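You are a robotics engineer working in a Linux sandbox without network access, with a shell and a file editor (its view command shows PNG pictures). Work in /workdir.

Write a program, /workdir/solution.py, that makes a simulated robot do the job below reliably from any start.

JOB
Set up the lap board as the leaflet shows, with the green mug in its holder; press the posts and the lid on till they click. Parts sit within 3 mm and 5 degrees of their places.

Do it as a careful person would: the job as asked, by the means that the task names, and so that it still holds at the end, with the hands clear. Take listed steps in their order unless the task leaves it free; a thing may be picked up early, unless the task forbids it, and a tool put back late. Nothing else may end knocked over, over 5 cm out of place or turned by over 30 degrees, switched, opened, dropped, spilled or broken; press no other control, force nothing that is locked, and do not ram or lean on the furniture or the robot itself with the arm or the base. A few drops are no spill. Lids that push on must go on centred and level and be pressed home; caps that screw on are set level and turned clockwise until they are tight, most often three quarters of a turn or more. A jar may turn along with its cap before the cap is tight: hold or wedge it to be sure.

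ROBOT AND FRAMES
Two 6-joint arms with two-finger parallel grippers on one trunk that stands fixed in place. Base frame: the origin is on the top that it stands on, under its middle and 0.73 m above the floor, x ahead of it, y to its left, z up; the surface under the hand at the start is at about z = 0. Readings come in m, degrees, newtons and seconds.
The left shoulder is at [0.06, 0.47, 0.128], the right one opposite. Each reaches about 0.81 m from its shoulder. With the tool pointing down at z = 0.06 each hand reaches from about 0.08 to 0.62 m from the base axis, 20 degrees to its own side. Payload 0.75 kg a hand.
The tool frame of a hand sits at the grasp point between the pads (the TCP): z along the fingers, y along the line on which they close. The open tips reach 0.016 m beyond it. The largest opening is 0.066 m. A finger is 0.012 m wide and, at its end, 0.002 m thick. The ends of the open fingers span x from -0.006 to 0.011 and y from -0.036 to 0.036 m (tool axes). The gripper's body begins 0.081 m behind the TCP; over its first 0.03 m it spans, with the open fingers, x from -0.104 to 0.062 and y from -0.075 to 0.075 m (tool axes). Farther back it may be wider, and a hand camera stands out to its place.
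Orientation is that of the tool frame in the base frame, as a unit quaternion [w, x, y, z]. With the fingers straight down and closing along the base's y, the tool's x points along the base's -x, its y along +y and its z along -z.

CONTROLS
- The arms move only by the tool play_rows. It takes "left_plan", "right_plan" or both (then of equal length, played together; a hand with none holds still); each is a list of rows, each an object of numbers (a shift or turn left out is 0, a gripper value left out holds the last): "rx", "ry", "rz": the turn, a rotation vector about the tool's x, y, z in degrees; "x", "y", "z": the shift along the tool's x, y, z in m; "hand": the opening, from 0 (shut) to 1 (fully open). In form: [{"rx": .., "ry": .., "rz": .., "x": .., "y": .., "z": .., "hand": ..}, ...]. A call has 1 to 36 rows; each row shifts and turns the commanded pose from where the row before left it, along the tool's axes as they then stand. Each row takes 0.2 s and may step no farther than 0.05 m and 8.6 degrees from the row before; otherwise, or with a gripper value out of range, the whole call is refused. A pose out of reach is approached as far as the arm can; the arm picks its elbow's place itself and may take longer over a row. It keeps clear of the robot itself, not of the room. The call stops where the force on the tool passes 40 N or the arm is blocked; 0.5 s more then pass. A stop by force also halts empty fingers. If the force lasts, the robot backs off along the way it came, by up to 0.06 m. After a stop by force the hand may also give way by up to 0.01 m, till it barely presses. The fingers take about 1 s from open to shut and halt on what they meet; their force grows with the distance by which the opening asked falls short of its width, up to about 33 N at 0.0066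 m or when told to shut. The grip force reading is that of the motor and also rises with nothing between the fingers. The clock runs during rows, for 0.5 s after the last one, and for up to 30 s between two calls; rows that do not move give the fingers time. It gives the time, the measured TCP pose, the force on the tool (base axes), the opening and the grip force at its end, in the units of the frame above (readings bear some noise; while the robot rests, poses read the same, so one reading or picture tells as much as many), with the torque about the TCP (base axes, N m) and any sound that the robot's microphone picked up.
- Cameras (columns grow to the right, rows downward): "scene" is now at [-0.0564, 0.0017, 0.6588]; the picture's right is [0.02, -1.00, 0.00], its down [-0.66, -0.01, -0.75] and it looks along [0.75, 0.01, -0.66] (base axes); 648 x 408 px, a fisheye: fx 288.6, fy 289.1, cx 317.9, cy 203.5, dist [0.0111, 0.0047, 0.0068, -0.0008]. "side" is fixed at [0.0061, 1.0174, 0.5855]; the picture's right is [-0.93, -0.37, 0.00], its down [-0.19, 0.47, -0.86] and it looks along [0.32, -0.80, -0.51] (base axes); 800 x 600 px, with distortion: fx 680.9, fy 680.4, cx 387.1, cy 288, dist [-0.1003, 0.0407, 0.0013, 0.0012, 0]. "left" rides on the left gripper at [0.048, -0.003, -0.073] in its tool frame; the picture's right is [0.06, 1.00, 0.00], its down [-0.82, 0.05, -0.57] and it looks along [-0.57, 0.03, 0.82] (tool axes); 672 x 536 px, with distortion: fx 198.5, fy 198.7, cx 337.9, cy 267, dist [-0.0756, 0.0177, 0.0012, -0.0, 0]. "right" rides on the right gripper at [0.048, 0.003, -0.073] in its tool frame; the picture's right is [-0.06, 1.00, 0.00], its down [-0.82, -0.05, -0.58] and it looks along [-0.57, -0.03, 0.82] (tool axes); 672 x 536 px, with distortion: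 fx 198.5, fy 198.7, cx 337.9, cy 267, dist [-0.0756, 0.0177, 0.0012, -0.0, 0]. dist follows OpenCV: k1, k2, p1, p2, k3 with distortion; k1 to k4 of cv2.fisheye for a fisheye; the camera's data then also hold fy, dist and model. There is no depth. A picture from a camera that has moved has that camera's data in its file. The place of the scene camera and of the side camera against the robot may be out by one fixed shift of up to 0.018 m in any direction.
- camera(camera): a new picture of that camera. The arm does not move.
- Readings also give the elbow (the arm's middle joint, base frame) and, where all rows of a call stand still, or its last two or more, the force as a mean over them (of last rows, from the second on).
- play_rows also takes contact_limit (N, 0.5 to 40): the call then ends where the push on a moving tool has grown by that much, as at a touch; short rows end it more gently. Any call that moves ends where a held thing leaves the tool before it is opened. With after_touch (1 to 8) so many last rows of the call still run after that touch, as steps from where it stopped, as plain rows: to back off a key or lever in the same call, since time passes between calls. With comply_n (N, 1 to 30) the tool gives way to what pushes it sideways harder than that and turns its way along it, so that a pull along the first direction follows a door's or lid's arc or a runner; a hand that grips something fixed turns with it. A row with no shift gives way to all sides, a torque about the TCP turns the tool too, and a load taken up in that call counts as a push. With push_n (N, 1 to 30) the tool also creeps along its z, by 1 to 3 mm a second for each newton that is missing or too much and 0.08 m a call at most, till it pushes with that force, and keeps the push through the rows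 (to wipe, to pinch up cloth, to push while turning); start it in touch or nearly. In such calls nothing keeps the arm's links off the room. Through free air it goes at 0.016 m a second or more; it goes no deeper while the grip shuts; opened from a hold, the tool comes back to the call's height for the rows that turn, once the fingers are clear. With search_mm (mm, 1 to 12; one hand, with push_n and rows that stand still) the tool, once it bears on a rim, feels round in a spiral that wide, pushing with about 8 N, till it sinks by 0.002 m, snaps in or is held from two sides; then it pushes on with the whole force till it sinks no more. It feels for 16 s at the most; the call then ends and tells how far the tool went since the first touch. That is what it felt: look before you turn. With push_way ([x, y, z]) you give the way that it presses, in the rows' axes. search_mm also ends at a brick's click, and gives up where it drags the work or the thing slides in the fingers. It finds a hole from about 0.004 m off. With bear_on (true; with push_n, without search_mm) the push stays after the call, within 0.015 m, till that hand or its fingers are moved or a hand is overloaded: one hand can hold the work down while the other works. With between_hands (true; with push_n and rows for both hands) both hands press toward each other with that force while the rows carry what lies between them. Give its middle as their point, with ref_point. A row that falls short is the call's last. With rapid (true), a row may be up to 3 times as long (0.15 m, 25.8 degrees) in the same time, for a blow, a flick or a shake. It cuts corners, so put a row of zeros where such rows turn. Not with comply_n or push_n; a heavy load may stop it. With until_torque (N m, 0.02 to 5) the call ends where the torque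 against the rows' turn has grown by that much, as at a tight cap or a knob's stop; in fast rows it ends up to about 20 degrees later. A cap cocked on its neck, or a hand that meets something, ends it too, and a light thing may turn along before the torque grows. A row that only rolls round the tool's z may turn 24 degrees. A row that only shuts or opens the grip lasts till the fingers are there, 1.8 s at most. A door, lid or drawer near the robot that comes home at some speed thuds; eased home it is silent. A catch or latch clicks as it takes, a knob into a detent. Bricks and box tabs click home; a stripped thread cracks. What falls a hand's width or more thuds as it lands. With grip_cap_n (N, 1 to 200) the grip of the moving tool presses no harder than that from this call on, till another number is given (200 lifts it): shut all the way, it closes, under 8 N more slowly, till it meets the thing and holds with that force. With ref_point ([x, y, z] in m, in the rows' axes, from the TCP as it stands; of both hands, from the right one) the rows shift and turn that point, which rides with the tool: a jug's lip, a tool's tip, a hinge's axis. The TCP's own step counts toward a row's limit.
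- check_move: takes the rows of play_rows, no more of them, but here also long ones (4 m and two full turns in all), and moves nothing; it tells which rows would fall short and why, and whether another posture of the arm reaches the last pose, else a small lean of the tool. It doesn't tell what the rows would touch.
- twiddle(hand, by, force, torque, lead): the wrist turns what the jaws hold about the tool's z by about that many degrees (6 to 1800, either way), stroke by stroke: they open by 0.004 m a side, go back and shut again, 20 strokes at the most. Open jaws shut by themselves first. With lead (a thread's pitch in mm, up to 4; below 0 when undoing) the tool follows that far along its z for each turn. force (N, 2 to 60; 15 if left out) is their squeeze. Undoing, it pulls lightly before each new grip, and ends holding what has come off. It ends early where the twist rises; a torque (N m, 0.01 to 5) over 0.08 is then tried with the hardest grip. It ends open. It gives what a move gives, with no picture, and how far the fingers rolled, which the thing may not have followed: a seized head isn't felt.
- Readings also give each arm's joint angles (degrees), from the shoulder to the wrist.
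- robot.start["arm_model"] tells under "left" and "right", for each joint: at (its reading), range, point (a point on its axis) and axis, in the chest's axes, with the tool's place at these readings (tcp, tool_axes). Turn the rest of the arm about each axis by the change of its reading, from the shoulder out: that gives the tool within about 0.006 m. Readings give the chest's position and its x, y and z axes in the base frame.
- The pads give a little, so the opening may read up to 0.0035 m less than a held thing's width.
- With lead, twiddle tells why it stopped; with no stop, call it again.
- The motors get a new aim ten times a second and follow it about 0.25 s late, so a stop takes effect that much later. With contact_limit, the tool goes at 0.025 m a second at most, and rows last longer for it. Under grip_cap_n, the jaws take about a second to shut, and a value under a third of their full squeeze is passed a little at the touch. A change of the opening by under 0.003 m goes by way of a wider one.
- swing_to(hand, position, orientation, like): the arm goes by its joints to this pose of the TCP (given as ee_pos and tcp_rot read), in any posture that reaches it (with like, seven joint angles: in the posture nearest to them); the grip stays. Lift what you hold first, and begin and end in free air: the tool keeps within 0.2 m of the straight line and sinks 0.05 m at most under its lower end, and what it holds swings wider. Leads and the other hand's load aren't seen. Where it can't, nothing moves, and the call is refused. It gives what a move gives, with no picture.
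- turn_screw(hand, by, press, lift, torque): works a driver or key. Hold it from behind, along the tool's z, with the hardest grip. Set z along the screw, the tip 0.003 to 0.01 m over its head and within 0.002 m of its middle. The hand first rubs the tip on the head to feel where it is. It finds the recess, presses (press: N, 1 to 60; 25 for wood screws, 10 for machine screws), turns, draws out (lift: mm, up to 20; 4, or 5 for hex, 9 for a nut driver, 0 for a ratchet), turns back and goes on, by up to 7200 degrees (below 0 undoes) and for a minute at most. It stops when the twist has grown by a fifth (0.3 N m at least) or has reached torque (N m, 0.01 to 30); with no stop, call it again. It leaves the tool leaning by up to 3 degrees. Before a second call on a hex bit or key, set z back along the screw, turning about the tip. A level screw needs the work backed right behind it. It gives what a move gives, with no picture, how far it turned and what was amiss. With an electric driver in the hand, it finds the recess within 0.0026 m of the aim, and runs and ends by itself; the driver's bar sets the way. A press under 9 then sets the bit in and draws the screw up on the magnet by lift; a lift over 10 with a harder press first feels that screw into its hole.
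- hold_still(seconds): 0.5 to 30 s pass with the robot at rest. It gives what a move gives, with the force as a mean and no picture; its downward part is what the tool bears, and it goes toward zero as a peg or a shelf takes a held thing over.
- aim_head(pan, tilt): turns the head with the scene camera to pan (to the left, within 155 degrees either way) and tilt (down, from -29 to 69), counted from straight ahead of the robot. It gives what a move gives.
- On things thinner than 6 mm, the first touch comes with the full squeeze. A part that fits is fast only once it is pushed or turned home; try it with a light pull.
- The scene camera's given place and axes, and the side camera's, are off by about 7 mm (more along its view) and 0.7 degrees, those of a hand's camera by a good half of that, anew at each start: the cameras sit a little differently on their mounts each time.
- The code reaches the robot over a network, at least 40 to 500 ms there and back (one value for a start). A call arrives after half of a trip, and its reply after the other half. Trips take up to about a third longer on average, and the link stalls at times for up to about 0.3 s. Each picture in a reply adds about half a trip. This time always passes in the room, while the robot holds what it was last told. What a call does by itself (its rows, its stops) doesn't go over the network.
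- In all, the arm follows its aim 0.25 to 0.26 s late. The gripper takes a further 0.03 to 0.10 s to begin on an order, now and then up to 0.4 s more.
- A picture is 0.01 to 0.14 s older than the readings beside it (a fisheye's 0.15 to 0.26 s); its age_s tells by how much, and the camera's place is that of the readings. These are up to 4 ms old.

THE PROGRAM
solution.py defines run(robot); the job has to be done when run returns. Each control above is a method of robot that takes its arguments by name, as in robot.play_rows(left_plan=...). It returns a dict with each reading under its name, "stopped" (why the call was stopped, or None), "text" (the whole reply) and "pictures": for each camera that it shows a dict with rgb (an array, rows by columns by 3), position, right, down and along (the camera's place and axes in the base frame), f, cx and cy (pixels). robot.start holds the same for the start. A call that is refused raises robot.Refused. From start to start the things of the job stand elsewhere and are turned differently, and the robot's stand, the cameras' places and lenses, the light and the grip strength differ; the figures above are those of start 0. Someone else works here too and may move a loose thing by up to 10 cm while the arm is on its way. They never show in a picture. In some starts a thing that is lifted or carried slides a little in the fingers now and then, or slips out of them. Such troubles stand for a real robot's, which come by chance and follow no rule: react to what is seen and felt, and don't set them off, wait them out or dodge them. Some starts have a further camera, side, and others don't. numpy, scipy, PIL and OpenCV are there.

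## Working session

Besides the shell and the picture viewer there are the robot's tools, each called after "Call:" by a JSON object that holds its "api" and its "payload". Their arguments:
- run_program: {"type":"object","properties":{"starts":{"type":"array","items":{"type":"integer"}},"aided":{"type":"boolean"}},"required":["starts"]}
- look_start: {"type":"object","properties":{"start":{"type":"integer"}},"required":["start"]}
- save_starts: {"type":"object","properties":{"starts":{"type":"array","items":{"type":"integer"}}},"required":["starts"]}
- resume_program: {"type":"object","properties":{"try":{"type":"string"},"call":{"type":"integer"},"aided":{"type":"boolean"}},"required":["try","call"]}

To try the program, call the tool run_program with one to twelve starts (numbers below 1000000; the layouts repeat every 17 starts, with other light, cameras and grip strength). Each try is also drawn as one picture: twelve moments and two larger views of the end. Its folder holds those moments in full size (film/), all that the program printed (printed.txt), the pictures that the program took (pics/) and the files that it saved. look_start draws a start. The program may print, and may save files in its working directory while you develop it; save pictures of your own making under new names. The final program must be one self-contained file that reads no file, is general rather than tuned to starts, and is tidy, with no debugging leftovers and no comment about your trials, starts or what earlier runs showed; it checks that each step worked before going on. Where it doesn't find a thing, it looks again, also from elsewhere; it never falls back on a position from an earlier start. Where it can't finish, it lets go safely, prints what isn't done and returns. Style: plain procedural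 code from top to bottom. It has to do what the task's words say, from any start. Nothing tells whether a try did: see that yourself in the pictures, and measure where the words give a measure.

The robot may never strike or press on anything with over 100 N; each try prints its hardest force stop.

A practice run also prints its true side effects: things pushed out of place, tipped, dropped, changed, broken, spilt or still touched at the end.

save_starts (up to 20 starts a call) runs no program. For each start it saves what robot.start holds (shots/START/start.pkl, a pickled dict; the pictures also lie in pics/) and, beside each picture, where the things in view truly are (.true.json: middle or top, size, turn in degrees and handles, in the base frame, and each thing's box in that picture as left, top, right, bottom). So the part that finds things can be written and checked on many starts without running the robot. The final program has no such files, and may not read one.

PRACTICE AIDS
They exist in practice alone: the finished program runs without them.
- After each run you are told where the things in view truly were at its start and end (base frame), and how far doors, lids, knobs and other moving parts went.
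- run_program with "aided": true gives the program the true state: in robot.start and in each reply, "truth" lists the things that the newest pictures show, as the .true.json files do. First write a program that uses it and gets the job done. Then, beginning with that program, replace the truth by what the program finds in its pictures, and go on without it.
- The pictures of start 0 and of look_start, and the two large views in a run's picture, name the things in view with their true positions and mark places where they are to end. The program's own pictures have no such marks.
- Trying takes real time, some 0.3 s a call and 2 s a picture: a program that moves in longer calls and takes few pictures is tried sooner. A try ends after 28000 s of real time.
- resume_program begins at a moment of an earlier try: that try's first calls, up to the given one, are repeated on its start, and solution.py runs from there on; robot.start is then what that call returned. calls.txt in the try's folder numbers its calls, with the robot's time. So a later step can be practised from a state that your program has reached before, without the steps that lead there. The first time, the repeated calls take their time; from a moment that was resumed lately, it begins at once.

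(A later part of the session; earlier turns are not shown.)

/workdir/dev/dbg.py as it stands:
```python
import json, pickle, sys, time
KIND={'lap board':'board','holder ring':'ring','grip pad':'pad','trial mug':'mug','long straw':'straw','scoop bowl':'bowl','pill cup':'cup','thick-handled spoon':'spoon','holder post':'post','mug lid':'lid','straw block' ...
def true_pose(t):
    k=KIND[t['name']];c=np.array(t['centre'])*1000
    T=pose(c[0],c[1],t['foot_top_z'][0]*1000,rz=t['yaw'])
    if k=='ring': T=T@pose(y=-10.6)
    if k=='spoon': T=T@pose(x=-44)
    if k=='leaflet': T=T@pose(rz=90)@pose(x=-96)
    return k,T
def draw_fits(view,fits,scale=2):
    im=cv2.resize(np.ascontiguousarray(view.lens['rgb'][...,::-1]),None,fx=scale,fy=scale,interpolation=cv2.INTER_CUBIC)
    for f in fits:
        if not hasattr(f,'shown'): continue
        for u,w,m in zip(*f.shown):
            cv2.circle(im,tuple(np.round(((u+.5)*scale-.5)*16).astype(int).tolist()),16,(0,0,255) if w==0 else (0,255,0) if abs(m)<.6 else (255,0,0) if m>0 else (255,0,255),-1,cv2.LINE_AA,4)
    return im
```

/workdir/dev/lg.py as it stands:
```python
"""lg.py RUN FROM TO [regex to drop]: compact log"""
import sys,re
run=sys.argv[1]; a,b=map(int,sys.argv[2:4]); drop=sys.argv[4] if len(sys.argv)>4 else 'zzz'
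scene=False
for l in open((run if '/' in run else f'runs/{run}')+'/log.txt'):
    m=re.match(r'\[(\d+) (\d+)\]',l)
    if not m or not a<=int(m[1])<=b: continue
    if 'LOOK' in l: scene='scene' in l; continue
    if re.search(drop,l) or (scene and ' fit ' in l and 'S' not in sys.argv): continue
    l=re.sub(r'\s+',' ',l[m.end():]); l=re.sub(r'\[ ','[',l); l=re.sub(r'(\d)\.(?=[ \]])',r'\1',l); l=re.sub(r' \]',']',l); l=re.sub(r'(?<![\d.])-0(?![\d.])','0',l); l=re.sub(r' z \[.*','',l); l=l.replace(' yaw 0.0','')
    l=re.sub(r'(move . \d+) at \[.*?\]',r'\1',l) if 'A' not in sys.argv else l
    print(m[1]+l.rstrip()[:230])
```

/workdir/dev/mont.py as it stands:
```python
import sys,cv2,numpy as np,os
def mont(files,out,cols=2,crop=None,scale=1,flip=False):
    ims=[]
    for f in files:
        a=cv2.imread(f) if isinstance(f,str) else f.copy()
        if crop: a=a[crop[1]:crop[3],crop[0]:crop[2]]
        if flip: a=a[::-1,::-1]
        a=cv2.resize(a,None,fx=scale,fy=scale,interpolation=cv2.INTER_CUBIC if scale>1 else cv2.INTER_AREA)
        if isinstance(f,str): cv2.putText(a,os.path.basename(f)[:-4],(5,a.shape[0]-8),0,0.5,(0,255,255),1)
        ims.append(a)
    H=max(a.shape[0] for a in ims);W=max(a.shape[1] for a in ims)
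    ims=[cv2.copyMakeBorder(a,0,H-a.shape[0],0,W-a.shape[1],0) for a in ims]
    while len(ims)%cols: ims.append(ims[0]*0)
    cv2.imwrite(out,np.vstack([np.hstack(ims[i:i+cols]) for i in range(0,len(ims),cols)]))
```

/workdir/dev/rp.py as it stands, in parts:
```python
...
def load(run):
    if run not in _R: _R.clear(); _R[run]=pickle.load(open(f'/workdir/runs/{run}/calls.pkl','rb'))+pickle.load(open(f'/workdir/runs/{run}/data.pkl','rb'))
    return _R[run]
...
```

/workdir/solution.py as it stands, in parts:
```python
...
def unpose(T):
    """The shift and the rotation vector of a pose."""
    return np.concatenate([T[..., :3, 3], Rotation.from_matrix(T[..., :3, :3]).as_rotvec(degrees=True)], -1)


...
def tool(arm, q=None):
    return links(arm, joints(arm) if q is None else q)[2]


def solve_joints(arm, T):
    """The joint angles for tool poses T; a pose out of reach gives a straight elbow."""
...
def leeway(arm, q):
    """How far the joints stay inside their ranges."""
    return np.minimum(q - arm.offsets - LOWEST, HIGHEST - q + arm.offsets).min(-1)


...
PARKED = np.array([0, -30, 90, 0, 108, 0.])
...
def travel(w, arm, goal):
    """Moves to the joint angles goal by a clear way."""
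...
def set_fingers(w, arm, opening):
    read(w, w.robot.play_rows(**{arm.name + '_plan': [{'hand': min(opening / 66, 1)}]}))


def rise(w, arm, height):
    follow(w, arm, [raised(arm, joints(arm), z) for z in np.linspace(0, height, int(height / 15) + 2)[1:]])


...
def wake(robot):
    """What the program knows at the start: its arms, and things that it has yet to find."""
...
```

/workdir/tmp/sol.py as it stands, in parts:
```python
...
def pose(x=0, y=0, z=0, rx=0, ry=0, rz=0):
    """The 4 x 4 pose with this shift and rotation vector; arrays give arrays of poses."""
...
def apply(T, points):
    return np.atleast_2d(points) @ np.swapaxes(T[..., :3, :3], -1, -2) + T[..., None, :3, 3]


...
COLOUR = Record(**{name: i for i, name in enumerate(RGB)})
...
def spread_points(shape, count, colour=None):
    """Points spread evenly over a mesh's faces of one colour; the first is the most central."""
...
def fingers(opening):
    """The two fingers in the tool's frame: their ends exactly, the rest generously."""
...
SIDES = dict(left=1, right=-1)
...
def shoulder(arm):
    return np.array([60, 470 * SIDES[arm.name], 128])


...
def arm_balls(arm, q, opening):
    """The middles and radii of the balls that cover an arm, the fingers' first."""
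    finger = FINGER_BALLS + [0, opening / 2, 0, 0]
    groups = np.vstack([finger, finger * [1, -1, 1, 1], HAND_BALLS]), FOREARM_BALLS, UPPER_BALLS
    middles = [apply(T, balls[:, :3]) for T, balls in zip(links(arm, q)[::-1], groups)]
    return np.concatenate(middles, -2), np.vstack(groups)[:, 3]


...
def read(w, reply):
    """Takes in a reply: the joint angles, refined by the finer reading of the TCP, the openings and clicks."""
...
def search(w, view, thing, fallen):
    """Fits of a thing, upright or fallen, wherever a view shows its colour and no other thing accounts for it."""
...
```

View /workdir/tmp/a.png

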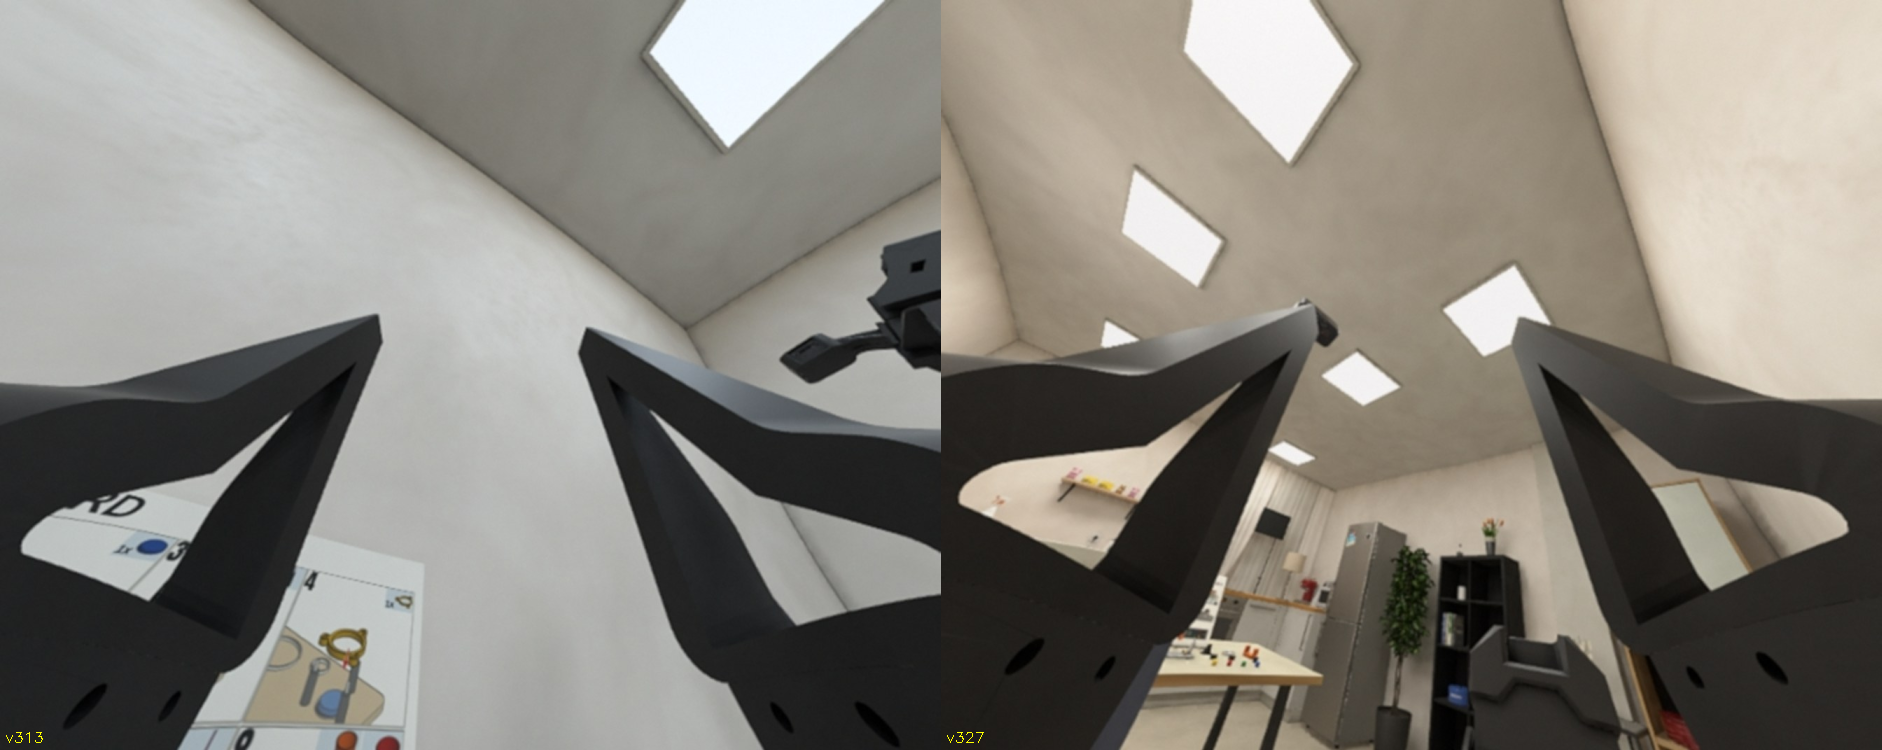

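```bash
cd /workdir && python dev/lg.py 008_start1 180 212 'zzz' A | cut -c1-200;  python dev/lg.py 008_start2 680 692 'zzz' A | cut -c1-200
```

```text
181 plan left post cost 3.3 tilt -10 [0 0 38]
181 plan right post cost inf tilt -60 [0 0 38]
181 PICK left post
181 APPROACH left post
182 fingers (66,) -> 66.0 0.1
182 plan left post cost 3.3 tilt -10 [0 0 38]
183 move l 9 at [127.1 362.6 109.3] miss [-1.2 2.2 1.3] [-0.03 -1.09 0.3 0.15 0.36 -0.36] F [0.6 -0.9 -0.6] open 66.0
185 fit post share 0.94 n 67 moved [1.4 -0.4 0 0.2 -0.1 0] ERR [1.7 -3 -0.5] tilt 0.2/0
186 fingers (44,) -> 44.0 0.1
187 move l 3 at [128.6 361.7 90.5] miss [-1.1 1.7 -0.5] [0.1 -0.15 0.23 0 0.23 -0.02] F [0.5 -1.1 1.8] open 44.0
188 move l 2 at [129.4 360.7 90.3] miss [0 0.3 0.1] [-0.01 -0.09 0.03 0.06 0.01 0.19] F [0.2 -1.7 -0.1] open 44.0
188 settle 1 miss [-0.3 0.7 -0.7] [-0.2 -0.1 -0.2] bias [-0.2 -0.3 -0.1 0.03 0.53 -0.1]
189 move l 6 at [130.1 359.8 89.2] miss [0.4 -0.2 51.2] [0.27 -7.52 -6.54 0.22 13.48 -0.45] F [-0.1 -0.6 1.6] open 44.0
191 fit post share 0.92 n 74 moved [-0.2 0.1 0.1 0.2 -0.1 0.1] ERR [1.5 -2.8 -0.4] tilt 0.2/0
192 move l 2 at [130.2 360 88.5] miss [3.7 -4.3 43.3] [0.29 -5.01 -6.38 0.11 10.75 -0.17] F [0.3 0 1.2] open 44.0
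193 move l 2 at [130.1 360.1 88.4] miss [3.5 -4.1 43.3] [0.28 -5.05 -6.35 0.1 10.79 -0.16] F [-1.1 0.1 0.6] open 44.0
194 move l 2 at [130.1 360.1 88.3] miss [3.5 -4.1 43.2] [0.28 -5.04 -6.35 0.11 10.78 -0.16] F [-0.6 0.4 0.9] open 44.0
195 move l 2 at [130 360.2 88.2] miss [3.4 -4 43.1] [0.28 -5.04 -6.32 0.1 10.79 -0.16] F [0.1 -0.1 1.1] open 44.0
196 move l 2 at [130 360.3 88.1] miss [3.4 -3.9 43] [0.29 -5.06 -6.29 0.11 10.77 -0.16] F [-0.7 -0.3 1.4] open 44.0
197 move l 2 at [130 360.3 88.1] miss [3.4 -3.9 43] [0.29 -5.09 -6.27 0.11 10.74 -0.16] F [-0.5 0.1 1.2] open 44.0
198 move l 2 at [130 360.4 88] miss [3.3 -3.8 42.9] [0.36 -5.08 -6.26 0.07 10.75 -0.16] F [-0.8 -0.7 -0.2] open 44.0
199 move l 2 at [130 360.4 88] miss [3.3 -3.8 42.9] [0.35 -5.09 -6.26 0.08 10.76 -0.18] F [-0.7 -0.2 0.4] open 44.0
200 move l 2 at [129.7 360.3 87.8] miss [3 -3.9 42.7] [0.31 -4.99 -6.26 0.03 10.77 -0.18] F [-0.4 -0.6 0.7] open 44.0
201 move l 2 at [129.7 360.3 87.7] miss [3 -3.8 42.7] [0.32 -5.01 -6.24 0.04 10.76 -0.19] F [-0.4 0.4 0.1] open 44.0
202 move l 2 at [129.6 360.4 87.7] miss [2.9 -3.7 42.7] [0.31 -5.02 -6.23 0.04 10.78 -0.19] F [-0.7 0.1 0.2] open 44.0
203 move l 2 at [129.6 360.4 87.6] miss [2.9 -3.7 42.6] [0.31 -5.01 -6.22 0.04 10.77 -0.19] F [-0.6 -0.4 0.5] open 44.0
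203 TROUBLE pick the left hand does not get to its place
203 CLEAR_HAND left
204 move l 5 at [133.1 355 140.5] miss [3.5 -5.4 -7.1] [-0.17 1.93 0.31 -0.08 -2.02 0.02] F [0.5 0.3 -2.1] open 44.0
204 PARK left
205 move l 8 at [287.3 475.5 351.7] miss [25.1 5.5 -9.3] [4.82 4.69 -1.35 -3.94 -1.29 3.88] F [-1.7 0 -2.1] open 44.0
206 CLEAR_HAND right
206 PARK right
206 PARK left
206 PARK right
206 SURVEY
208 plan left post cost 3.3 tilt -10 [0 0 38]
208 plan right post cost inf tilt -60 [0 0 38]
208 PICK left post
208 APPROACH left post
209 fingers (66,) -> 66.1 0.0
209 plan left post cost 3.3 tilt -10 [0 0 38]
210 move l 9 at [134.2 362 88.2] miss [4.7 1.9 -19.8] [2 5.02 1.45 0.01 -3.27 1.98] F [1.6 0 1.8] open 66.1
211 REFUSED swing_to it found no way there; nothing moved
211 CLEAR_HAND left
212 move l 5 at [133.5 361.3 149.2] miss [-0.7 -0.8 1] [-0.38 -0.35 -0.06 -0.05 -0.02 -0.04] F [-0.9 0.1 -1.3] open 66.1
212 PARK left
680 fit lid share 1.00 n 18 moved [0.4 0.9 0.2 0 0 0.1] ERR [1.3 2.3 -0.3] tilt 0.0/0
680 fit straw share 0.99 n 76 moved [-0.8 1.7 1.8 -0.2 -0.2 0] ERR [2 0.8 0.5] tilt 0.3/2
680 misfit straw [1.3 0.5 0.3]
680 PARK left
680 PARK right
681 move r 23 at [261.1 -469.1 365.4] miss [-1.2 0.9 4.4] [0.17 -0.18 -0.76 0.1 0.32 -0.38] F [1.6 -0.1 2.6] open 20.6
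681 SURVEY
683 plan left cup cost 4.6 tilt -10 [0 0 26]
683 plan right cup cost inf tilt -55 [0 0 26]
683 PICK left cup
683 APPROACH left cup
684 fingers (66,) -> 65.8 0.0
684 plan left cup cost 4.6 tilt -10 [0 0 26]
685 move l 12 at [132.4 369.4 76.3] miss [1.6 -0.4 0.3] [0.5 0.57 -0.37 -0.02 0.11 0.78] F [-0.6 -0.1 1] open 65.8
687 fit board share 0.96 n 197 moved [-3.6 -4.3 -1.6 -0.4 0.6 0] ERR [-2.7 -1.5 -0.6] yaw 0.2 tilt 0.7/0
687 fit bowl share 0.93 n 112 moved [-6.9 -7.4 -2.8 -0.4 0.1 -3.7] ERR [-1.5 -0.8 -3.3] tilt 0.4/0
687 fit cup share 0.98 n 114 moved [-9.2 -9.9 0.3 0 0 2.4] ERR [-2.4 0 0.1] tilt 0.1/0
688 fingers (60,) -> 59.9 0.1
689 move l 4 at [129.8 367.7 66.7] miss [8.2 7.8 17.2] [4.05 -2.49 -2.18 0.73 5.19 3.55] F [0.7 0 1.6] open 59.9
690 move l 2 at [129.7 367.8 66.5] miss [7.5 6 14.8] [2.86 -2.03 -2 1.03 4.33 2.25] F [0.7 -0.3 1] open 59.9
691 move l 2 at [129.3 367.6 66.3] miss [7.1 5.8 14.7] [2.87 -2 -1.98 0.9 4.32 2.26] F [0.3 -1.2 0.7] open 60.2
692 move l 2 at [129.1 367.3 66.2] miss [6.9 5.5 14.5] [2.81 -2 -1.94 0.85 4.25 2.15] F [0.9 -1.6 2.2] open 60.2
```

```bash
cd /workdir && cat > dev/tx.py <<'EOF'
"""tx.py RUN n n ...: the text of some calls, without the plain readings"""
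import sys,pickle,re
s,calls=pickle.load(open('/workdir/runs/%s/calls.pkl'%sys.argv[1],'rb'))
for n in map(int,sys.argv[2:]):
    name,k,r=calls[n-1]
    if isinstance(r,str): print(n,name,r); continue
    h='left' if 'left_plan' in k or k.get('hand')=='left' else 'right'
    print(n,name,r[h+'_joint angles'],r[h+'_ee_pos'],'|'.join(l for l in r['text'].split('\n') if not re.match(r't:|(left|right)_|chest|head',l)))
EOF
python dev/tx.py 008_start1 189 192 204 205 210 271; python dev/tx.py 008_start2 689 690; python dev/tx.py 008_start5 438 439;  python dev/lg.py 008_start5 433 441 'zzz' A | cut -c1-200; python dev/lg.py 008_start1 236 275 'zzz' A | cut -c1-150 | grep -v "move l 2"
```

```text
189 play_rows [51.8, -32.0, 0.0, 145.5, 0.3, 76.1, 18.3] [0.1415, 0.3646, 0.0973] left hand out of reach, approached as far as the arm can: row 1 (row 1: the arm would meet the robot's body; short by 0.012 m and 1.0 degrees)|left joints allow a turn about the tool's z of: [60.0, 0.0]
192 play_rows [51.8, -31.8, 0.0, 145.6, 0.3, 76.0, 18.2] [0.1417, 0.3648, 0.0966] left hand out of reach, approached as far as the arm can: row 1 (row 1: the arm would meet the robot's body; short by 0.03 m and 2.0 degrees)|left joints allow a turn about the tool's z of: [60.0, 0.0]
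204 play_rows [51.9, -33.9, 0.0, 136.5, 0.3, 87.6, 19.1] [0.1453, 0.3593, 0.1484] left joints allow a turn about the tool's z of: [190.0, -150.0]
205 play_rows [-4.0, -24.6, 0.0, 88.6, 0.4, 106.8, -5.1] [0.2905, 0.4847, 0.3595] left joints allow a turn about the tool's z of: [170.0, -180.0]
210 play_rows [50.1, -28.3, 0.0, 144.0, 0.1, 77.7, 17.2] [0.1459, 0.3666, 0.096] left hand out of reach, approached as far as the arm can: row 10 (row 10: the arm would meet the robot's body; short by 0.019 m and 2.0 degrees)|left joints allow a turn about the tool's z of: [190.0, -150.0]
271 swing_to [48.2, -26.5, 0.0, 144.0, -2.1, 77.9, 15.9] [0.1538, 0.3757, 0.0924] stops so far: 1|stopped (left hand): the arm was blocked (hand on the robot's body); the commanded pose is now the measured one
689 play_rows [52.6, -30.1, 0.0, 147.8, 2.0, 71.9, 11.0] [0.1358, 0.3599, 0.0809] left hand out of reach, approached as far as the arm can: row 2 (row 2: the arm would meet the robot's body; short by 0.008 m and 0.0 degrees)|left joints allow a turn about the tool's z of: [50.0, 0.0]
690 play_rows [52.7, -30.1, 0.0, 147.9, 2.0, 71.8, 11.0] [0.1357, 0.36, 0.0808] left hand out of reach, approached as far as the arm can: row 1 (row 1: the arm would meet the robot's body; short by 0.016 m and 1.0 degrees)|left joints allow a turn about the tool's z of: [50.0, 0.0]
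438 play_rows [66.9, 65.9, 0.0, 39.6, -165.9, 98.0, -24.7] [0.344, -0.0741, 0.308] left hand out of reach, approached as far as the arm can: row 17 (row 17: joint 2 at its end (1 is at the shoulder); short by 0.018 m and 1.0 degrees)|left joints allow a turn about the tool's z of: [150.0, -200.0]|the left forearm leant on something, up to 35 N|hardest press of base, trunk or arm so far: 34 N|stops so far: 1|stopped in row 18 (left hand): the arm was blocked (forearm on something outside); the commanded pose is now the measured one
439 play_rows [66.6, -10.3, 0.0, 79.1, -31.8, 106.2, -25.3] [0.2687, 0.2428, 0.3703] left joints allow a turn about the tool's z of: [150.0, -200.0]|the left forearm leant on something, up to 10 N|hardest press of base, trunk or arm so far: 34 N|stops so far: 1
433 move l 10 at [261.1 470.1 361.6] miss [-1.1 0.1 0.6] [0.13 -0.45 0.22 -0.12 -0.26 0.41] F [-0.2 -1.1 -2] open 33.6
433 PARK right
433 SURVEY
435 plan left straw cost inf tilt -80 [0 0 172]
435 plan right straw cost inf tilt -80 [0 0 172]
435 RELAY straw
435 plan left straw cost inf tilt -80 [0 0 172]
435 plan right straw cost 17.1 tilt 65 [0 0 172]
435 plan right straw cost inf tilt -80 [0 0 172]
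435 PICK left straw
435 APPROACH left straw
436 fingers (66,) -> 65.9 0.0
436 plan left straw cost inf tilt -80 [0 0 172]
438 TEXT play_rows stopped in row 18 (left hand): the arm was blocked (forearm on something outside); the commanded pose is now the measured one the left forearm leant on something, up to 35 N|hardest
438 TROUBLE approach the left arm stopped: stopped in row 18 (left hand): the arm was blocked (forearm on something outside); the commanded pose is now the measured one
438 TROUBLE pick the left arm stopped: stopped in row 18 (left hand): the arm was blocked (forearm on something outside); the commanded pose is now the measured one
438 CLEAR_HAND left
438 PARK left
439 TEXT play_rows None the left forearm leant on something, up to 10 N|hardest press of base, trunk or arm so far: 34 N|stops so far: 1
440 TEXT play_rows None hardest press of base, trunk or arm so far: 34 N|stops so far: 1
440 move l 39 at [265.8 470.8 362.8] miss [3.5 0.8 1.8] [-0.26 1 -1.09 0.49 0.46 0.21] F [0.9 0.1 -0.1] open 65.9
441 TEXT swing_to None hardest press of base, trunk or arm so far: 34 N|stops so far: 1
441 CLEAR_HAND right
441 PARK right
441 PARK left
441 PARK right
441 SURVEY
236 move l 5 at [123.9 367.9 150.6] miss [0.4 0.6 0.9] [0.78 -0.34 -0.01 -0.28 0.08 0.66] F [-0.1 -0.1 -1.7] open 66.1
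236 PARK left
237 move l 8 at [275.6 471.2 350] miss [13.4 1.2 -11] [3.44 3.21 -0.06 -3.42 -0.11 1.68] F [-1.5 -0.9 -2.3] open 66.1
238 CLEAR_HAND right
238 PARK right
238 PARK left
238 PARK right
238 SURVEY
240 plan left post cost 3.3 tilt -10 [0 0 38]
240 plan right post cost inf tilt -60 [0 0 38]
240 PICK left post
240 APPROACH left post
241 fingers (66,) -> 66.1 0.0
241 plan left post cost 3.3 tilt -10 [0 0 38]
242 move l 8 at [120.2 367.3 90.4] miss [-9.3 7.1 -17.6] [-2.8 1.42 3.1 0.81 -1.95 -1.12] F [1.7 -0.3 0.4] open 66.1
244 fit post share 0.97 n 76 moved [0.4 0 0 0.2 -0.1 -0.9] ERR [1.9 -2.9 -0.5] tilt 0.2/0
245 fingers (44,) -> 44.3 0.1
246 move l 3 at [119.1 367.8 89.5] miss [-10.8 7.6 -1.5] [-3.39 -0.27 0.83 0.97 2.03 -2.19] F [1 -0.5 0.3] open 44.3
248 settle 2 miss [-0.8 -0.2 0] [-0.5 0 0] bias [2.46 -1.26 -2.98 -0.6 1.98 0.93]
249 move l 6 at [130.4 358.2 87.3] miss [0.5 -1.9 49.3] [0.23 -7.25 -6.34 -0.05 12.71 -0.31] F [0.9 0.2 1.2] open 44.3
251 fit post share 0.95 n 75 moved [-0.2 0 0.1 0.2 -0.2 0.5] ERR [1.7 -2.9 -0.4] tilt 0.2/0
263 TROUBLE pick the left hand does not get to its place
263 CLEAR_HAND left
264 move l 5 at [132.9 355.7 136.2] miss [3.5 -3.6 -9.8] [-0.02 1.5 1.03 0.14 -2.61 0.08] F [-0.7 0.2 -1.1] open 44.3
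264 PARK left
265 move l 8 at [292.8 478.4 342.5] miss [30.6 8.4 -18.5] [6.43 6.46 -0.9 -5.13 -1.11 3.38] F [-1.6 -0.1 -2] open 44.3
266 CLEAR_HAND right
266 PARK right
266 PARK left
266 PARK right
266 SURVEY
268 plan left post cost 3.3 tilt -10 [0 0 38]
268 plan right post cost inf tilt -60 [0 0 38]
268 PICK left post
268 APPROACH left post
269 fingers (66,) -> 66.2 0.0
269 plan left post cost 3.3 tilt -10 [0 0 38]
270 move l 8 at [142.4 370.9 85] miss [12.7 10.7 -23] [4.24 6.74 1.27 1.89 -2.9 3.33] F [1.7 -1 0.9] open 66.2
271 TEXT swing_to stopped (left hand): the arm was blocked (hand on the robot's body); the commanded pose is now the measured one stops so far: 1|stop
272 TEXT hold_still None stops so far: 1
273 fit post share 0.99 n 79 moved [-0.2 -0.2 0.2 0.2 -0.1 -0.5] ERR [1.5 -3 -0.3] tilt 0.2/0
274 TEXT play_rows None stops so far: 1
274 fingers (44,) -> 45.0 3.1
275 TEXT play_rows None stops so far: 1
275 move l 3 at [133.4 361 89.6] miss [4 1 -1.4] [0.37 0.1 0.14 0.81 -0.7 -0.25] F [2.1 -0.6 1] open 43.8
```

```bash
cd /workdir && export OMP_NUM_THREADS=1 OPENBLAS_NUM_THREADS=1 && cat > tmp/b1.py <<'EOF'
exec(open('dev/rp.py').read())
rows=[]
for run in sorted(glob.glob('runs/00[78]_*')):
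    s,calls=pickle.load(open(run+'/calls.pkl','rb'))
    for n,(name,k,r) in enumerate(calls):
        if isinstance(r,str) or name not in('play_rows','swing_to'): continue
        h='left' if 'left_plan' in k or k.get('hand')=='left' else 'right'; a=Record(name=h,offsets=np.zeros(6))
        q=np.delete(r[h+'_joint angles'],2)*[-SIDES[h],1,1,-SIDES[h],1,-SIDES[h]]
        m,rad=arm_balls(a,q,r[h+'_opening']*1000); m=m[:40]; rad=rad[:40]
        L=apply(inv(pose(*shoulder(a)[:2],rz=q[0])),m); d=np.hypot(norm(L[:,:2],axis=1),np.maximum(L[:,2]-128,0))-rad; i=d.argmin()
        rows.append((d[i],run[5:],n+1,h,"BODY" if "robot's body" in r['text'] else '',i,L[i].round(),q.round()))
rows.sort(key=lambda r:r[0]); last=set()
for r in rows:
    k=(r[1],r[4],r[5],round(r[0]/4))
    if k in last or (r[0]>120 and not r[4]): continue
    last.add(k); print('%.0f'%r[0],*r[1:])
print(pickle.load(open('shots/0/start.pkl','rb'))['arm_model']['left'])
EOF
python tmp/b1.py; ls runs/008_start1/film | head -20
```

```text
89 008_start2 764 left BODY 34 [ 81. -17. 192.] [-56. -34. 147.  -2.  81. -15.]
90 008_start2 689 left BODY 34 [ 96. -15. 170.] [-53. -30. 148.  -2.  72. -11.]
92 008_start2 688 left  34 [ 95. -13. 178.] [-52. -31. 147.  -2.  74. -10.]
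95 008_start1 245 left  34 [ 92. -17. 188.] [-55. -32. 146.   1.  79. -21.]
95 008_start1 246 left BODY 34 [ 92. -17. 188.] [-55. -32. 146.   1.  79. -21.]
97 008_start2 724 left BODY 34 [ 90. -23. 193.] [-56. -32. 146.  -4.  80. -16.]
97 008_start12 57 right  34 [113.  10. 126.] [ 72. -13. 148.   4.  64.   2.]
97 008_start2 716 left BODY 9 [107.  33. 139.] [-56. -33. 146.  -5.  80. -17.]
98 008_start2 766 left  1 [ 95.  25. 143.] [-56. -38. 138.  -2.  93. -16.]
98 008_start1 198 left BODY 34 [ 97. -17. 185.] [-52. -32. 146.  -0.  76. -18.]
98 008_start12 59 right  34 [114.  10. 113.] [ 72. -10. 149.   3.  60.   2.]
99 008_start2 758 left  1 [ 97.  24. 145.] [-56. -37. 138.  -2.  93. -15.]
99 008_start1 187 left  34 [ 97. -18. 188.] [-52. -32. 145.  -0.  77. -19.]
102 008_start2 718 left  1 [102.  13. 143.] [-56. -36. 137.  -5.  92. -18.]
102 008_start12 56 right  34 [113.   9. 162.] [ 71. -19. 145.   3.  74.   2.]
103 008_start1 274 left  34 [105.  -8. 184.] [-47. -26. 144.   3.  78. -16.]
103 008_start1 271 left BODY 34 [105. -10. 183.] [-48. -26. 144.   2.  78. -16.]
103 008_start0 216 left  34 [116.  29. 132.] [-32. -26. 152.   2.  56.  28.]
104 008_start2 708 left BODY 9 [114.  32. 138.] [-58. -30. 144.  -5.  80. -16.]
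106 008_start1 186 left  34 [ 94. -18. 205.] [-52. -35. 143.  -0.  81. -20.]
107 008_start2 710 left  1 [108.  11. 145.] [-58. -34. 136.  -5.  92. -18.]
108 008_start12 174 left  34 [123. -17. 132.] [ 34. -24. 150.   1.  55. -22.]
109 008_start1 236 left  1 [104.  32. 149.] [-53. -36. 136.   0.  92. -20.]
110 008_start12 171 left  34 [125. -17. 130.] [ 34. -23. 150.   1.  55. -22.]
110 008_start1 228 left  1 [106.  31. 146.] [-53. -35. 136.   0.  92. -20.]
112 008_start1 336 left BODY 34 [117. -11. 178.] [-41. -19. 142.  -3.  79.  -5.]
115 008_start1 220 left  1 [112.  31. 147.] [-51. -34. 135.   0.  92. -19.]
116 008_start0 214 left  34 [116.  30. 184.] [-31. -33. 145.   2.  70.  29.]
117 008_start12 203 left  29 [138.  10. 116.] [-67. -13. 148.   1.  45.  83.]
117 008_start2 702 left  3 [118.  22. 132.] [-54. -34. 139.  -2.  86. -12.]
118 007_start9 220 left  29 [139.  -8. 145.] [-60. -18. 146.  -0.  52.  68.]
119 008_start1 212 left  1 [115.  30. 147.] [-50. -33. 135.  -0.  91. -18.]
119 008_start12 198 left  22 [137.  -1. 113.] [-67. -21. 143.   2.  59.  82.]
120 008_start1 119 left  39 [129.  -0. 219.] [-87. -29. 161.  14.  18. -14.]
120 008_start1 114 left  38 [144.   2. 191.] [-86. -29. 161.  11.  20. -11.]
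{'at': [19.07, -1.76, 0.0, 80.17, -0.05, 102.72, 18.9], 'range': [[-175.0, 175.0], [-104.0, 70.0], [0.0, 0.0], [2.0, 178.0], [-175.0, 175.0], [-105.0, 126.0], [-175.0, 175.0]], 'point': [[0.06, 0.47, -0.048], [0.06, 0.47, 0.0], [0.06, 0.47, 0.0], [0.1075, 0.4536, 0.3017], [0.2927, 0.3895, 0.3419], [0.3853, 0.3575, 0.362], [0.3834, 0.3583, 0.2573]], 'axis': [[0.0, 0.0, -1.0], [0.3268, 0.9451, 0.0], [0.0, 0.0, 0.0], [0.3268, 0.9451, 0.0], [-0.9258, 0.3201, -0.2009], [0.3266, 0.9452, 0.0008], [0.0185, -0.0072, 0.9998]], 'slides': [False, False, False, False, False, False, False], 'tcp': [0.3817, 0.359, 0.1623], 'tool_axes': [[-0.9998, 0.002, 0.0177], [0.0021, 1.0, 0.0072], [-0.0177, 0.0072, -0.9998]]}
00_0s.png
01_28s.png
02_50s.png
03_87s.png
04_122s.png
05_170s.png
06_207s.png
07_279s.png
08_354s.png
09_427s.png
10_467s.png
11_523s.png
```

```bash
cd /workdir && python -c "
import sys; sys.path.insert(0,'dev')
from mont import mont
import cv2
a=cv2.resize(cv2.imread('runs/008_start1/v273.jpg'),None,fx=.6,fy=.6)
mont([a,'runs/008_start1/film/08_354s.png','runs/008_start1/film/10_467s.png','runs/008_start1/film/11_523s.png'],'tmp/a.png',2)
"
```

```text
(no output)
```

View /workdir/tmp/a.png

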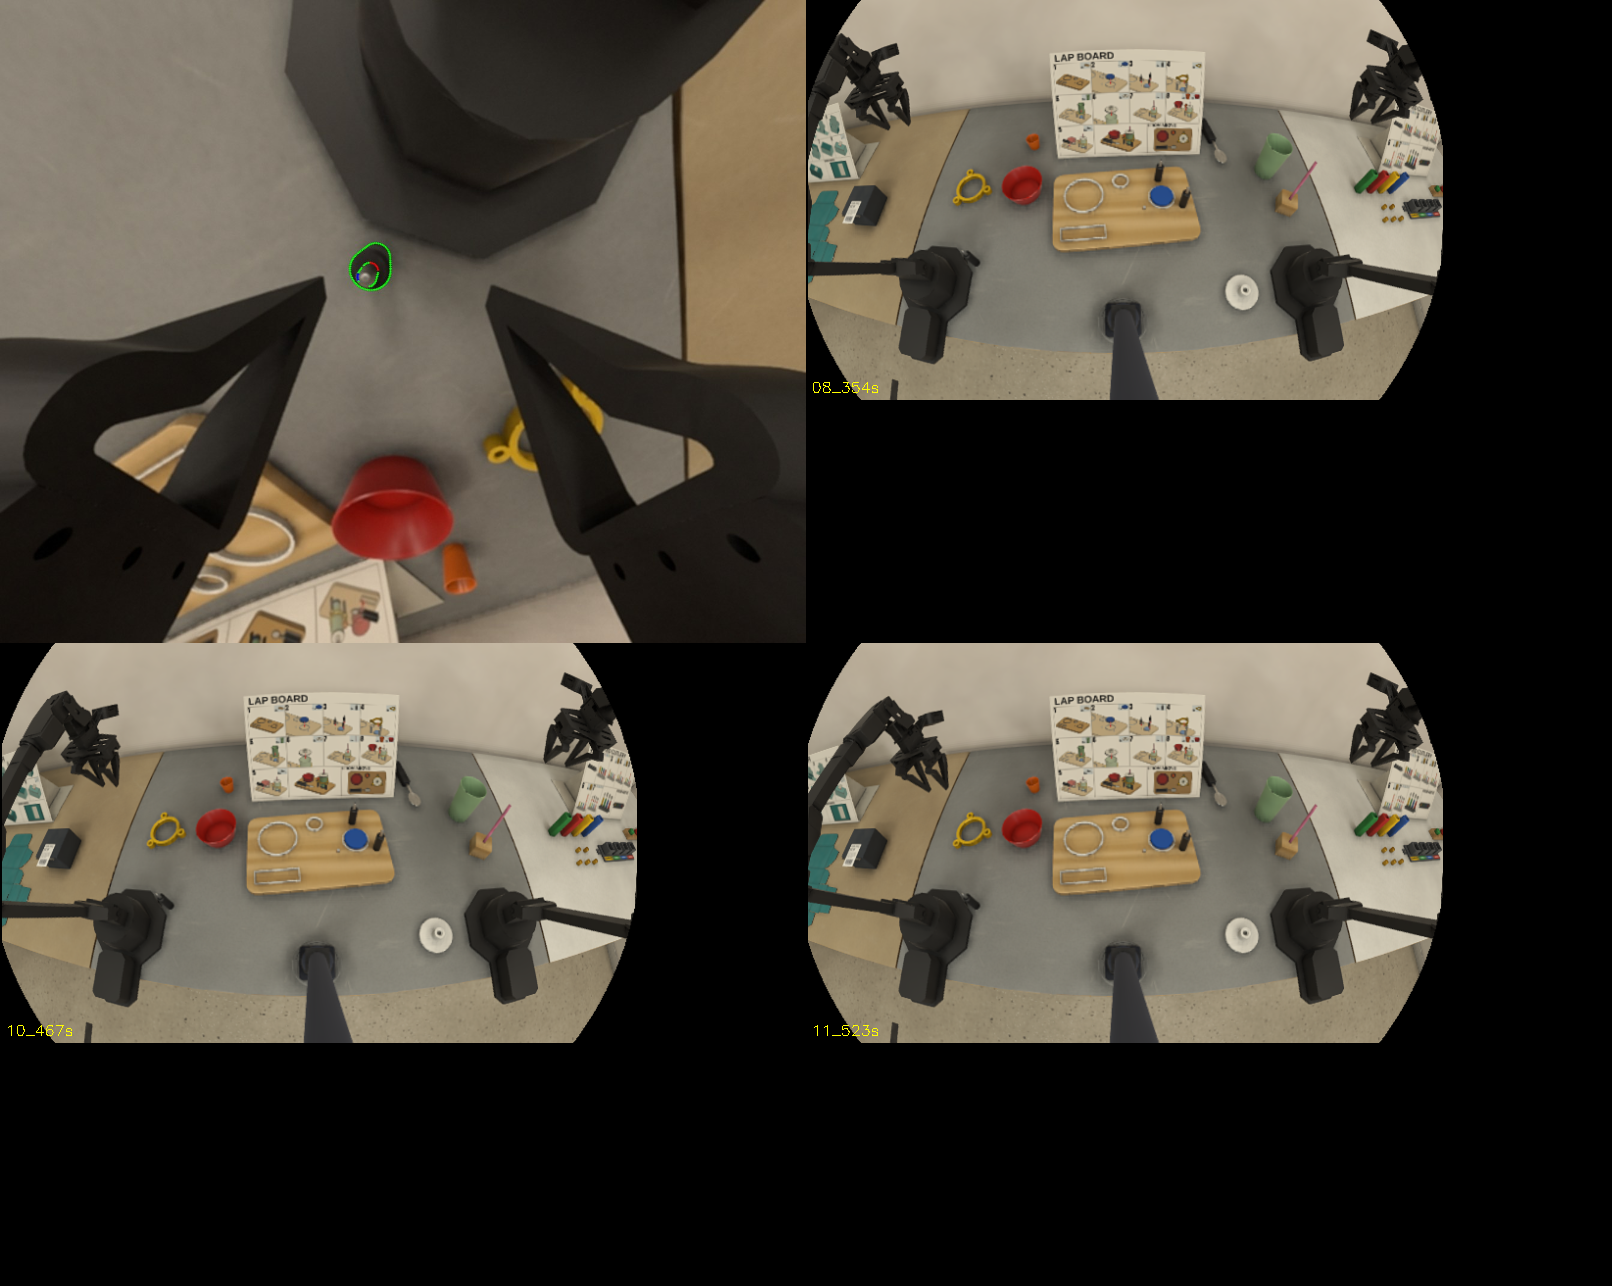

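```bash
cd /workdir && cat dev/build.py && cat > tmp/probe_tail.py <<'EOF'

def run(robot):
    import pickle
    w = wake(robot); rng = np.random.default_rng(0); out = []
    for arm in w.arms:
        rise(w, arm, max(310 - tool(arm)[2, 3], 0)); travel(w, arm, PARKED)
    for opening in (66, 20):
      for arm in w.arms:
        set_fingers(w, arm, opening); n = 0
        while n < (260 if opening == 66 else 80):
            if rng.random() < 0.75:
                b = rng.uniform(-120, 90) * SIDES[arm.name]; P = pose(*shoulder(arm)[:2], rz=b) @ pose(rng.uniform(105, 200))
            else:
                x, y = rng.uniform(-20, 150), rng.uniform(-20, 200) * SIDES[arm.name]; P = pose(x, y, rz=np.degrees(np.arctan2(y - shoulder(arm)[1], x - 60)))
            T = P @ pose(rx=rng.normal(0, 12)) @ pose(ry=180 - rng.normal(-8, 18)) @ pose(rz=rng.normal(0, 70))
            poses = pose(z=np.arange(200, 15, -6)) @ T
            q = solve_joints(arm, poses)
            if leeway(arm, q).min() < 0: continue
            poses = np.concatenate([tool(arm, arm.command)[None], poses])
            steps = unpose(inv(poses[:-1]) @ poses[1:]) / [1000, 1000, 1000, 1, 1, 1]
            r = robot.check_move(**{arm.name + '_plan': [dict(zip(('x', 'y', 'z', 'rx', 'ry', 'rz'), s)) for s in steps.tolist()]})
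            out.append((arm.name, opening, q, r)); n += 1
    pickle.dump(out, open('probe.pkl', 'wb'))
    for o in out[:3]: print(str(o[3])[:900])
EOF
cat src/*.py tmp/probe_tail.py > solution.py
```

```text
import sys,glob
s=''.join(open(f).read() for f in sorted(glob.glob('/workdir/src/*.py')))
if 'final' in sys.argv: s=''.join(l for l in s.splitlines(True) if not l.rstrip().endswith('#dbg'))
else: s+=open('/workdir/dev/trace.py').read()
compile(s,'solution.py','exec')
open('/workdir/solution.py' if 'tmp' not in sys.argv else '/workdir/tmp/sol.py','w').write(s); print(len(s.splitlines()),'lines')
```

Call:
{"api": "run_program", "payload": {"starts": [1], "aided": true}}

```text
start 1: the program ran to its end; ended at 251 s after 691 calls; force stops 0; side effects: none; picture: runs/009_start1/film.png
truly, at the start (base frame, m): lap board middle [0.289, -0.006, 0.014], turned -85.0 degrees; holder ring middle [0.341, 0.441, 0.008], turned 51.0 degrees; grip pad middle [0.293, -0.282, 0.006], turned -92.0 degrees; trial mug middle [0.416, -0.438, 0.063], turned -29.0 degrees; long straw middle [0.29, -0.464, 0.1], turned -116.0 degrees; scoop bowl middle [0.34, 0.262, 0.023], turned -93.0 degrees; pill cup middle [0.508, 0.265, 0.019], turned 146.0 degrees; thick-handled spoon middle [0.525, -0.285, 0.013], turned -170.0 degrees; holder post middle [0.185, 0.32, 0.04], turned 89.0 degrees; holder post middle [0.088, 0.242, 0.04], turned -92.0 degrees; holder post middle [0.128, 0.363, 0.04], turned -15.0 degrees; mug lid middle [0.055, -0.277, 0.016], turned 1.0 degrees; leaflet middle [0.559, -0.021, 0.133], turned -88.0 degrees; straw block middle [0.288, -0.465, 0.023], turned -112.0 degrees
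truly, at the end (base frame, m): lap board middle [0.289, -0.006, 0.014], turned -85.0 degrees; holder ring middle [0.341, 0.441, 0.008], turned 51.0 degrees; grip pad middle [0.293, -0.282, 0.006], turned -92.0 degrees; trial mug middle [0.416, -0.438, 0.063], turned -29.0 degrees; long straw middle [0.29, -0.464, 0.1], turned -116.0 degrees; scoop bowl middle [0.34, 0.262, 0.023], turned -93.0 degrees; pill cup middle [0.508, 0.265, 0.019], turned 146.0 degrees; thick-handled spoon middle [0.525, -0.285, 0.013], turned -170.0 degrees; holder post middle [0.185, 0.32, 0.04], turned 89.0 degrees; holder post middle [0.088, 0.242, 0.04], turned -92.0 degrees; holder post middle [0.128, 0.363, 0.04], turned -15.0 degrees; mug lid middle [0.055, -0.277, 0.016], turned 1.0 degrees; straw block middle [0.288, -0.465, 0.023], turned -112.0 degrees
posture reaches the last pose from here)", 'left hand would fall short': "row 18, 19, 20, 21, 22, 23, 24, 25, 26, 27, 28, 29, 30, 31 (row 18: the arm would meet the robot's body; short by 0.005 m and 0.0 degrees; no clear posture reaches the last pose from here)", 'truth': [{'name': 'lap board', 'centre': [0.289, -0.006, 0.014], 'size': [0.36, 0.22, 0.028], 'yaw': -85.0, 'tilt': 0, 'foot_top_z': [0.0, 0.028]}, {'name': 'holder ring', 'centre': [0.341, 0.441, 0.008], 'size': [0.122, 0.115, 0.016], 'yaw': 51.0, 'tilt': 0, 'foot_top_z': [0.0, 0.016]}, {'name': 'grip pad', 'centre': [0.293, -0.282, 0.006], 'size': [0.058, 0.058, 0.011], 'yaw': -92.0, 'tilt': 0, 'foot_top_z': [0.0, 0.011]}, {'
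{'stopped': None, 'text': 'every row is in reach', 'every row is in reach': '', 'truth': [{'name': 'lap board', 'centre': [0.289, -0.006, 0.014], 'size': [0.36, 0.22, 0.028], 'yaw': -85.0, 'tilt': 0, 'foot_top_z': [0.0, 0.028]}, {'name': 'holder ring', 'centre': [0.341, 0.441, 0.008], 'size': [0.122, 0.115, 0.016], 'yaw': 51.0, 'tilt': 0, 'foot_top_z': [0.0, 0.016]}, {'name': 'grip pad', 'centre': [0.293, -0.282, 0.006], 'size': [0.058, 0.058, 0.011], 'yaw': -92.0, 'tilt': 0, 'foot_top_z': [0.0, 0.011]}, {'name': 'trial mug', 'centre': [0.416, -0.438, 0.063], 'size': [0.082, 0.081, 0.125], 'yaw': -29.0, 'tilt': 0, 'foot_top_z': [0.0, 0.125]}, {'name': 'long straw', 'centre': [0.29, -0.464, 0.1], 'size': [0.008, 0.008, 0.19], 'yaw': -116.0, 'tilt': 2, 'foot_top_z': [0.005, 0.195]}, {'name': 'scoop bowl', 'centre': [0.34, 0.262, 0.023], 'size': [0.112, 0.11, 0.046], 'yaw': -93.0, 'tilt': 0
{'stopped': None, 'text': "left hand would fall short: row 13, 14, 15, 16, 17, 18, 19, 20, 21, 22, 23, 24, 25, 26, 27, 28, 29, 30, 31 (row 13: the arm would meet the robot's body; short by 0.006 m and 0.0 degrees; no clear posture reaches the last pose from here; it does with the tool turned by [-12.0, 8.0, 4.0] degrees about the base axes)", 'left hand would fall short': "row 13, 14, 15, 16, 17, 18, 19, 20, 21, 22, 23, 24, 25, 26, 27, 28, 29, 30, 31 (row 13: the arm would meet the robot's body; short by 0.006 m and 0.0 degrees; no clear posture reaches the last pose from here; it does with the tool turned by [-12.0, 8.0, 4.0] degrees about the base axes)", 'truth': [{'name': 'lap board', 'centre': [0.289, -0.006, 0.014], 'size': [0.36, 0.22, 0.028], 'yaw': -85.0, 'tilt': 0, 'foot_top_z': [0.0, 0.028]}, {'name': 'holder ring', 'centre': [0.341, 0.441, 0.008], 'size': [0.122, 0.115, 0.016
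```

```bash
cd /workdir && python dev/build.py && export OMP_NUM_THREADS=1 OPENBLAS_NUM_THREADS=1 && cat > tmp/b2.py <<'EOF'
exec(open('dev/rp.py').read())
import re,collections
P=pickle.load(open('runs/009_start1/probe.pkl','rb'))
print(collections.Counter((re.search(r'\(row \d+: ([^;]*)',r['text']) or [0,'ok'])[1] for *_,r in P))
D=[]
for h,op,q,r in P:
    m=re.search(r'\(row (\d+): ([^;]*)',r['text']); a=Record(name=h,offsets=np.zeros(6))
    if m and 'body' not in m[2]: continue
    k=int(m[1])-1 if m else len(q)
    D.append((a,op,q,k))
pickle.dump(D,open('tmp/body.pkl','wb'))
# carve: lowest free height of real hand points, per xy cell
def hand_points(op):
    f=fingers(op); pts=spread_points(f,300,COLOUR.black)
    rail=np.array([(x,y,z) for x in range(-25,26,10) for y in range(-70,71,10) for z in (-83,)])
    return np.vstack([pts,rail,[(50,y,-75) for y in (-10,0,10)]])
HP={op:hand_points(op) for op in (66,20)}
H=np.full((2,70,130),250.)
for a,op,q,k in D:
    if k==0: continue
    p=apply(tool(a,q[k-1]),HP[op]); i=((p[:,0]+60)/5).astype(int); j=((p[:,1]*SIDES[a.name]+20)/5).astype(int); ok=(i>=0)&(i<70)&(j>=0)&(j<130)
    np.minimum.at(H[0],(i[ok],j[ok]),p[ok,2])
im=cv2.applyColorMap(np.clip(H[0],0,250).astype(np.uint8),cv2.COLORMAP_TURBO); im=cv2.resize(im,None,fx=12,fy=12,interpolation=cv2.INTER_NEAREST)
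for r in (50,100,150):
    for c in ((470,60),(0,0)): cv2.circle(im,(int((c[0]+20)*2.4),int((c[1]+60)*2.4)),int(r*2.4),(255,255,255),1)
for z in range(0,250,25): cv2.putText(im,str(z),(20+z*2,820),0,.6,cv2.applyColorMap(np.uint8([[z]]),cv2.COLORMAP_TURBO)[0,0].tolist(),2)
cv2.imwrite('tmp/a.png',im)
EOF
python tmp/b2.py
```

```text
1363 lines
Counter({"the arm would meet the robot's body": 332, 'ok': 304, 'joint 6 at its end (1 is at the shoulder)': 44})
```

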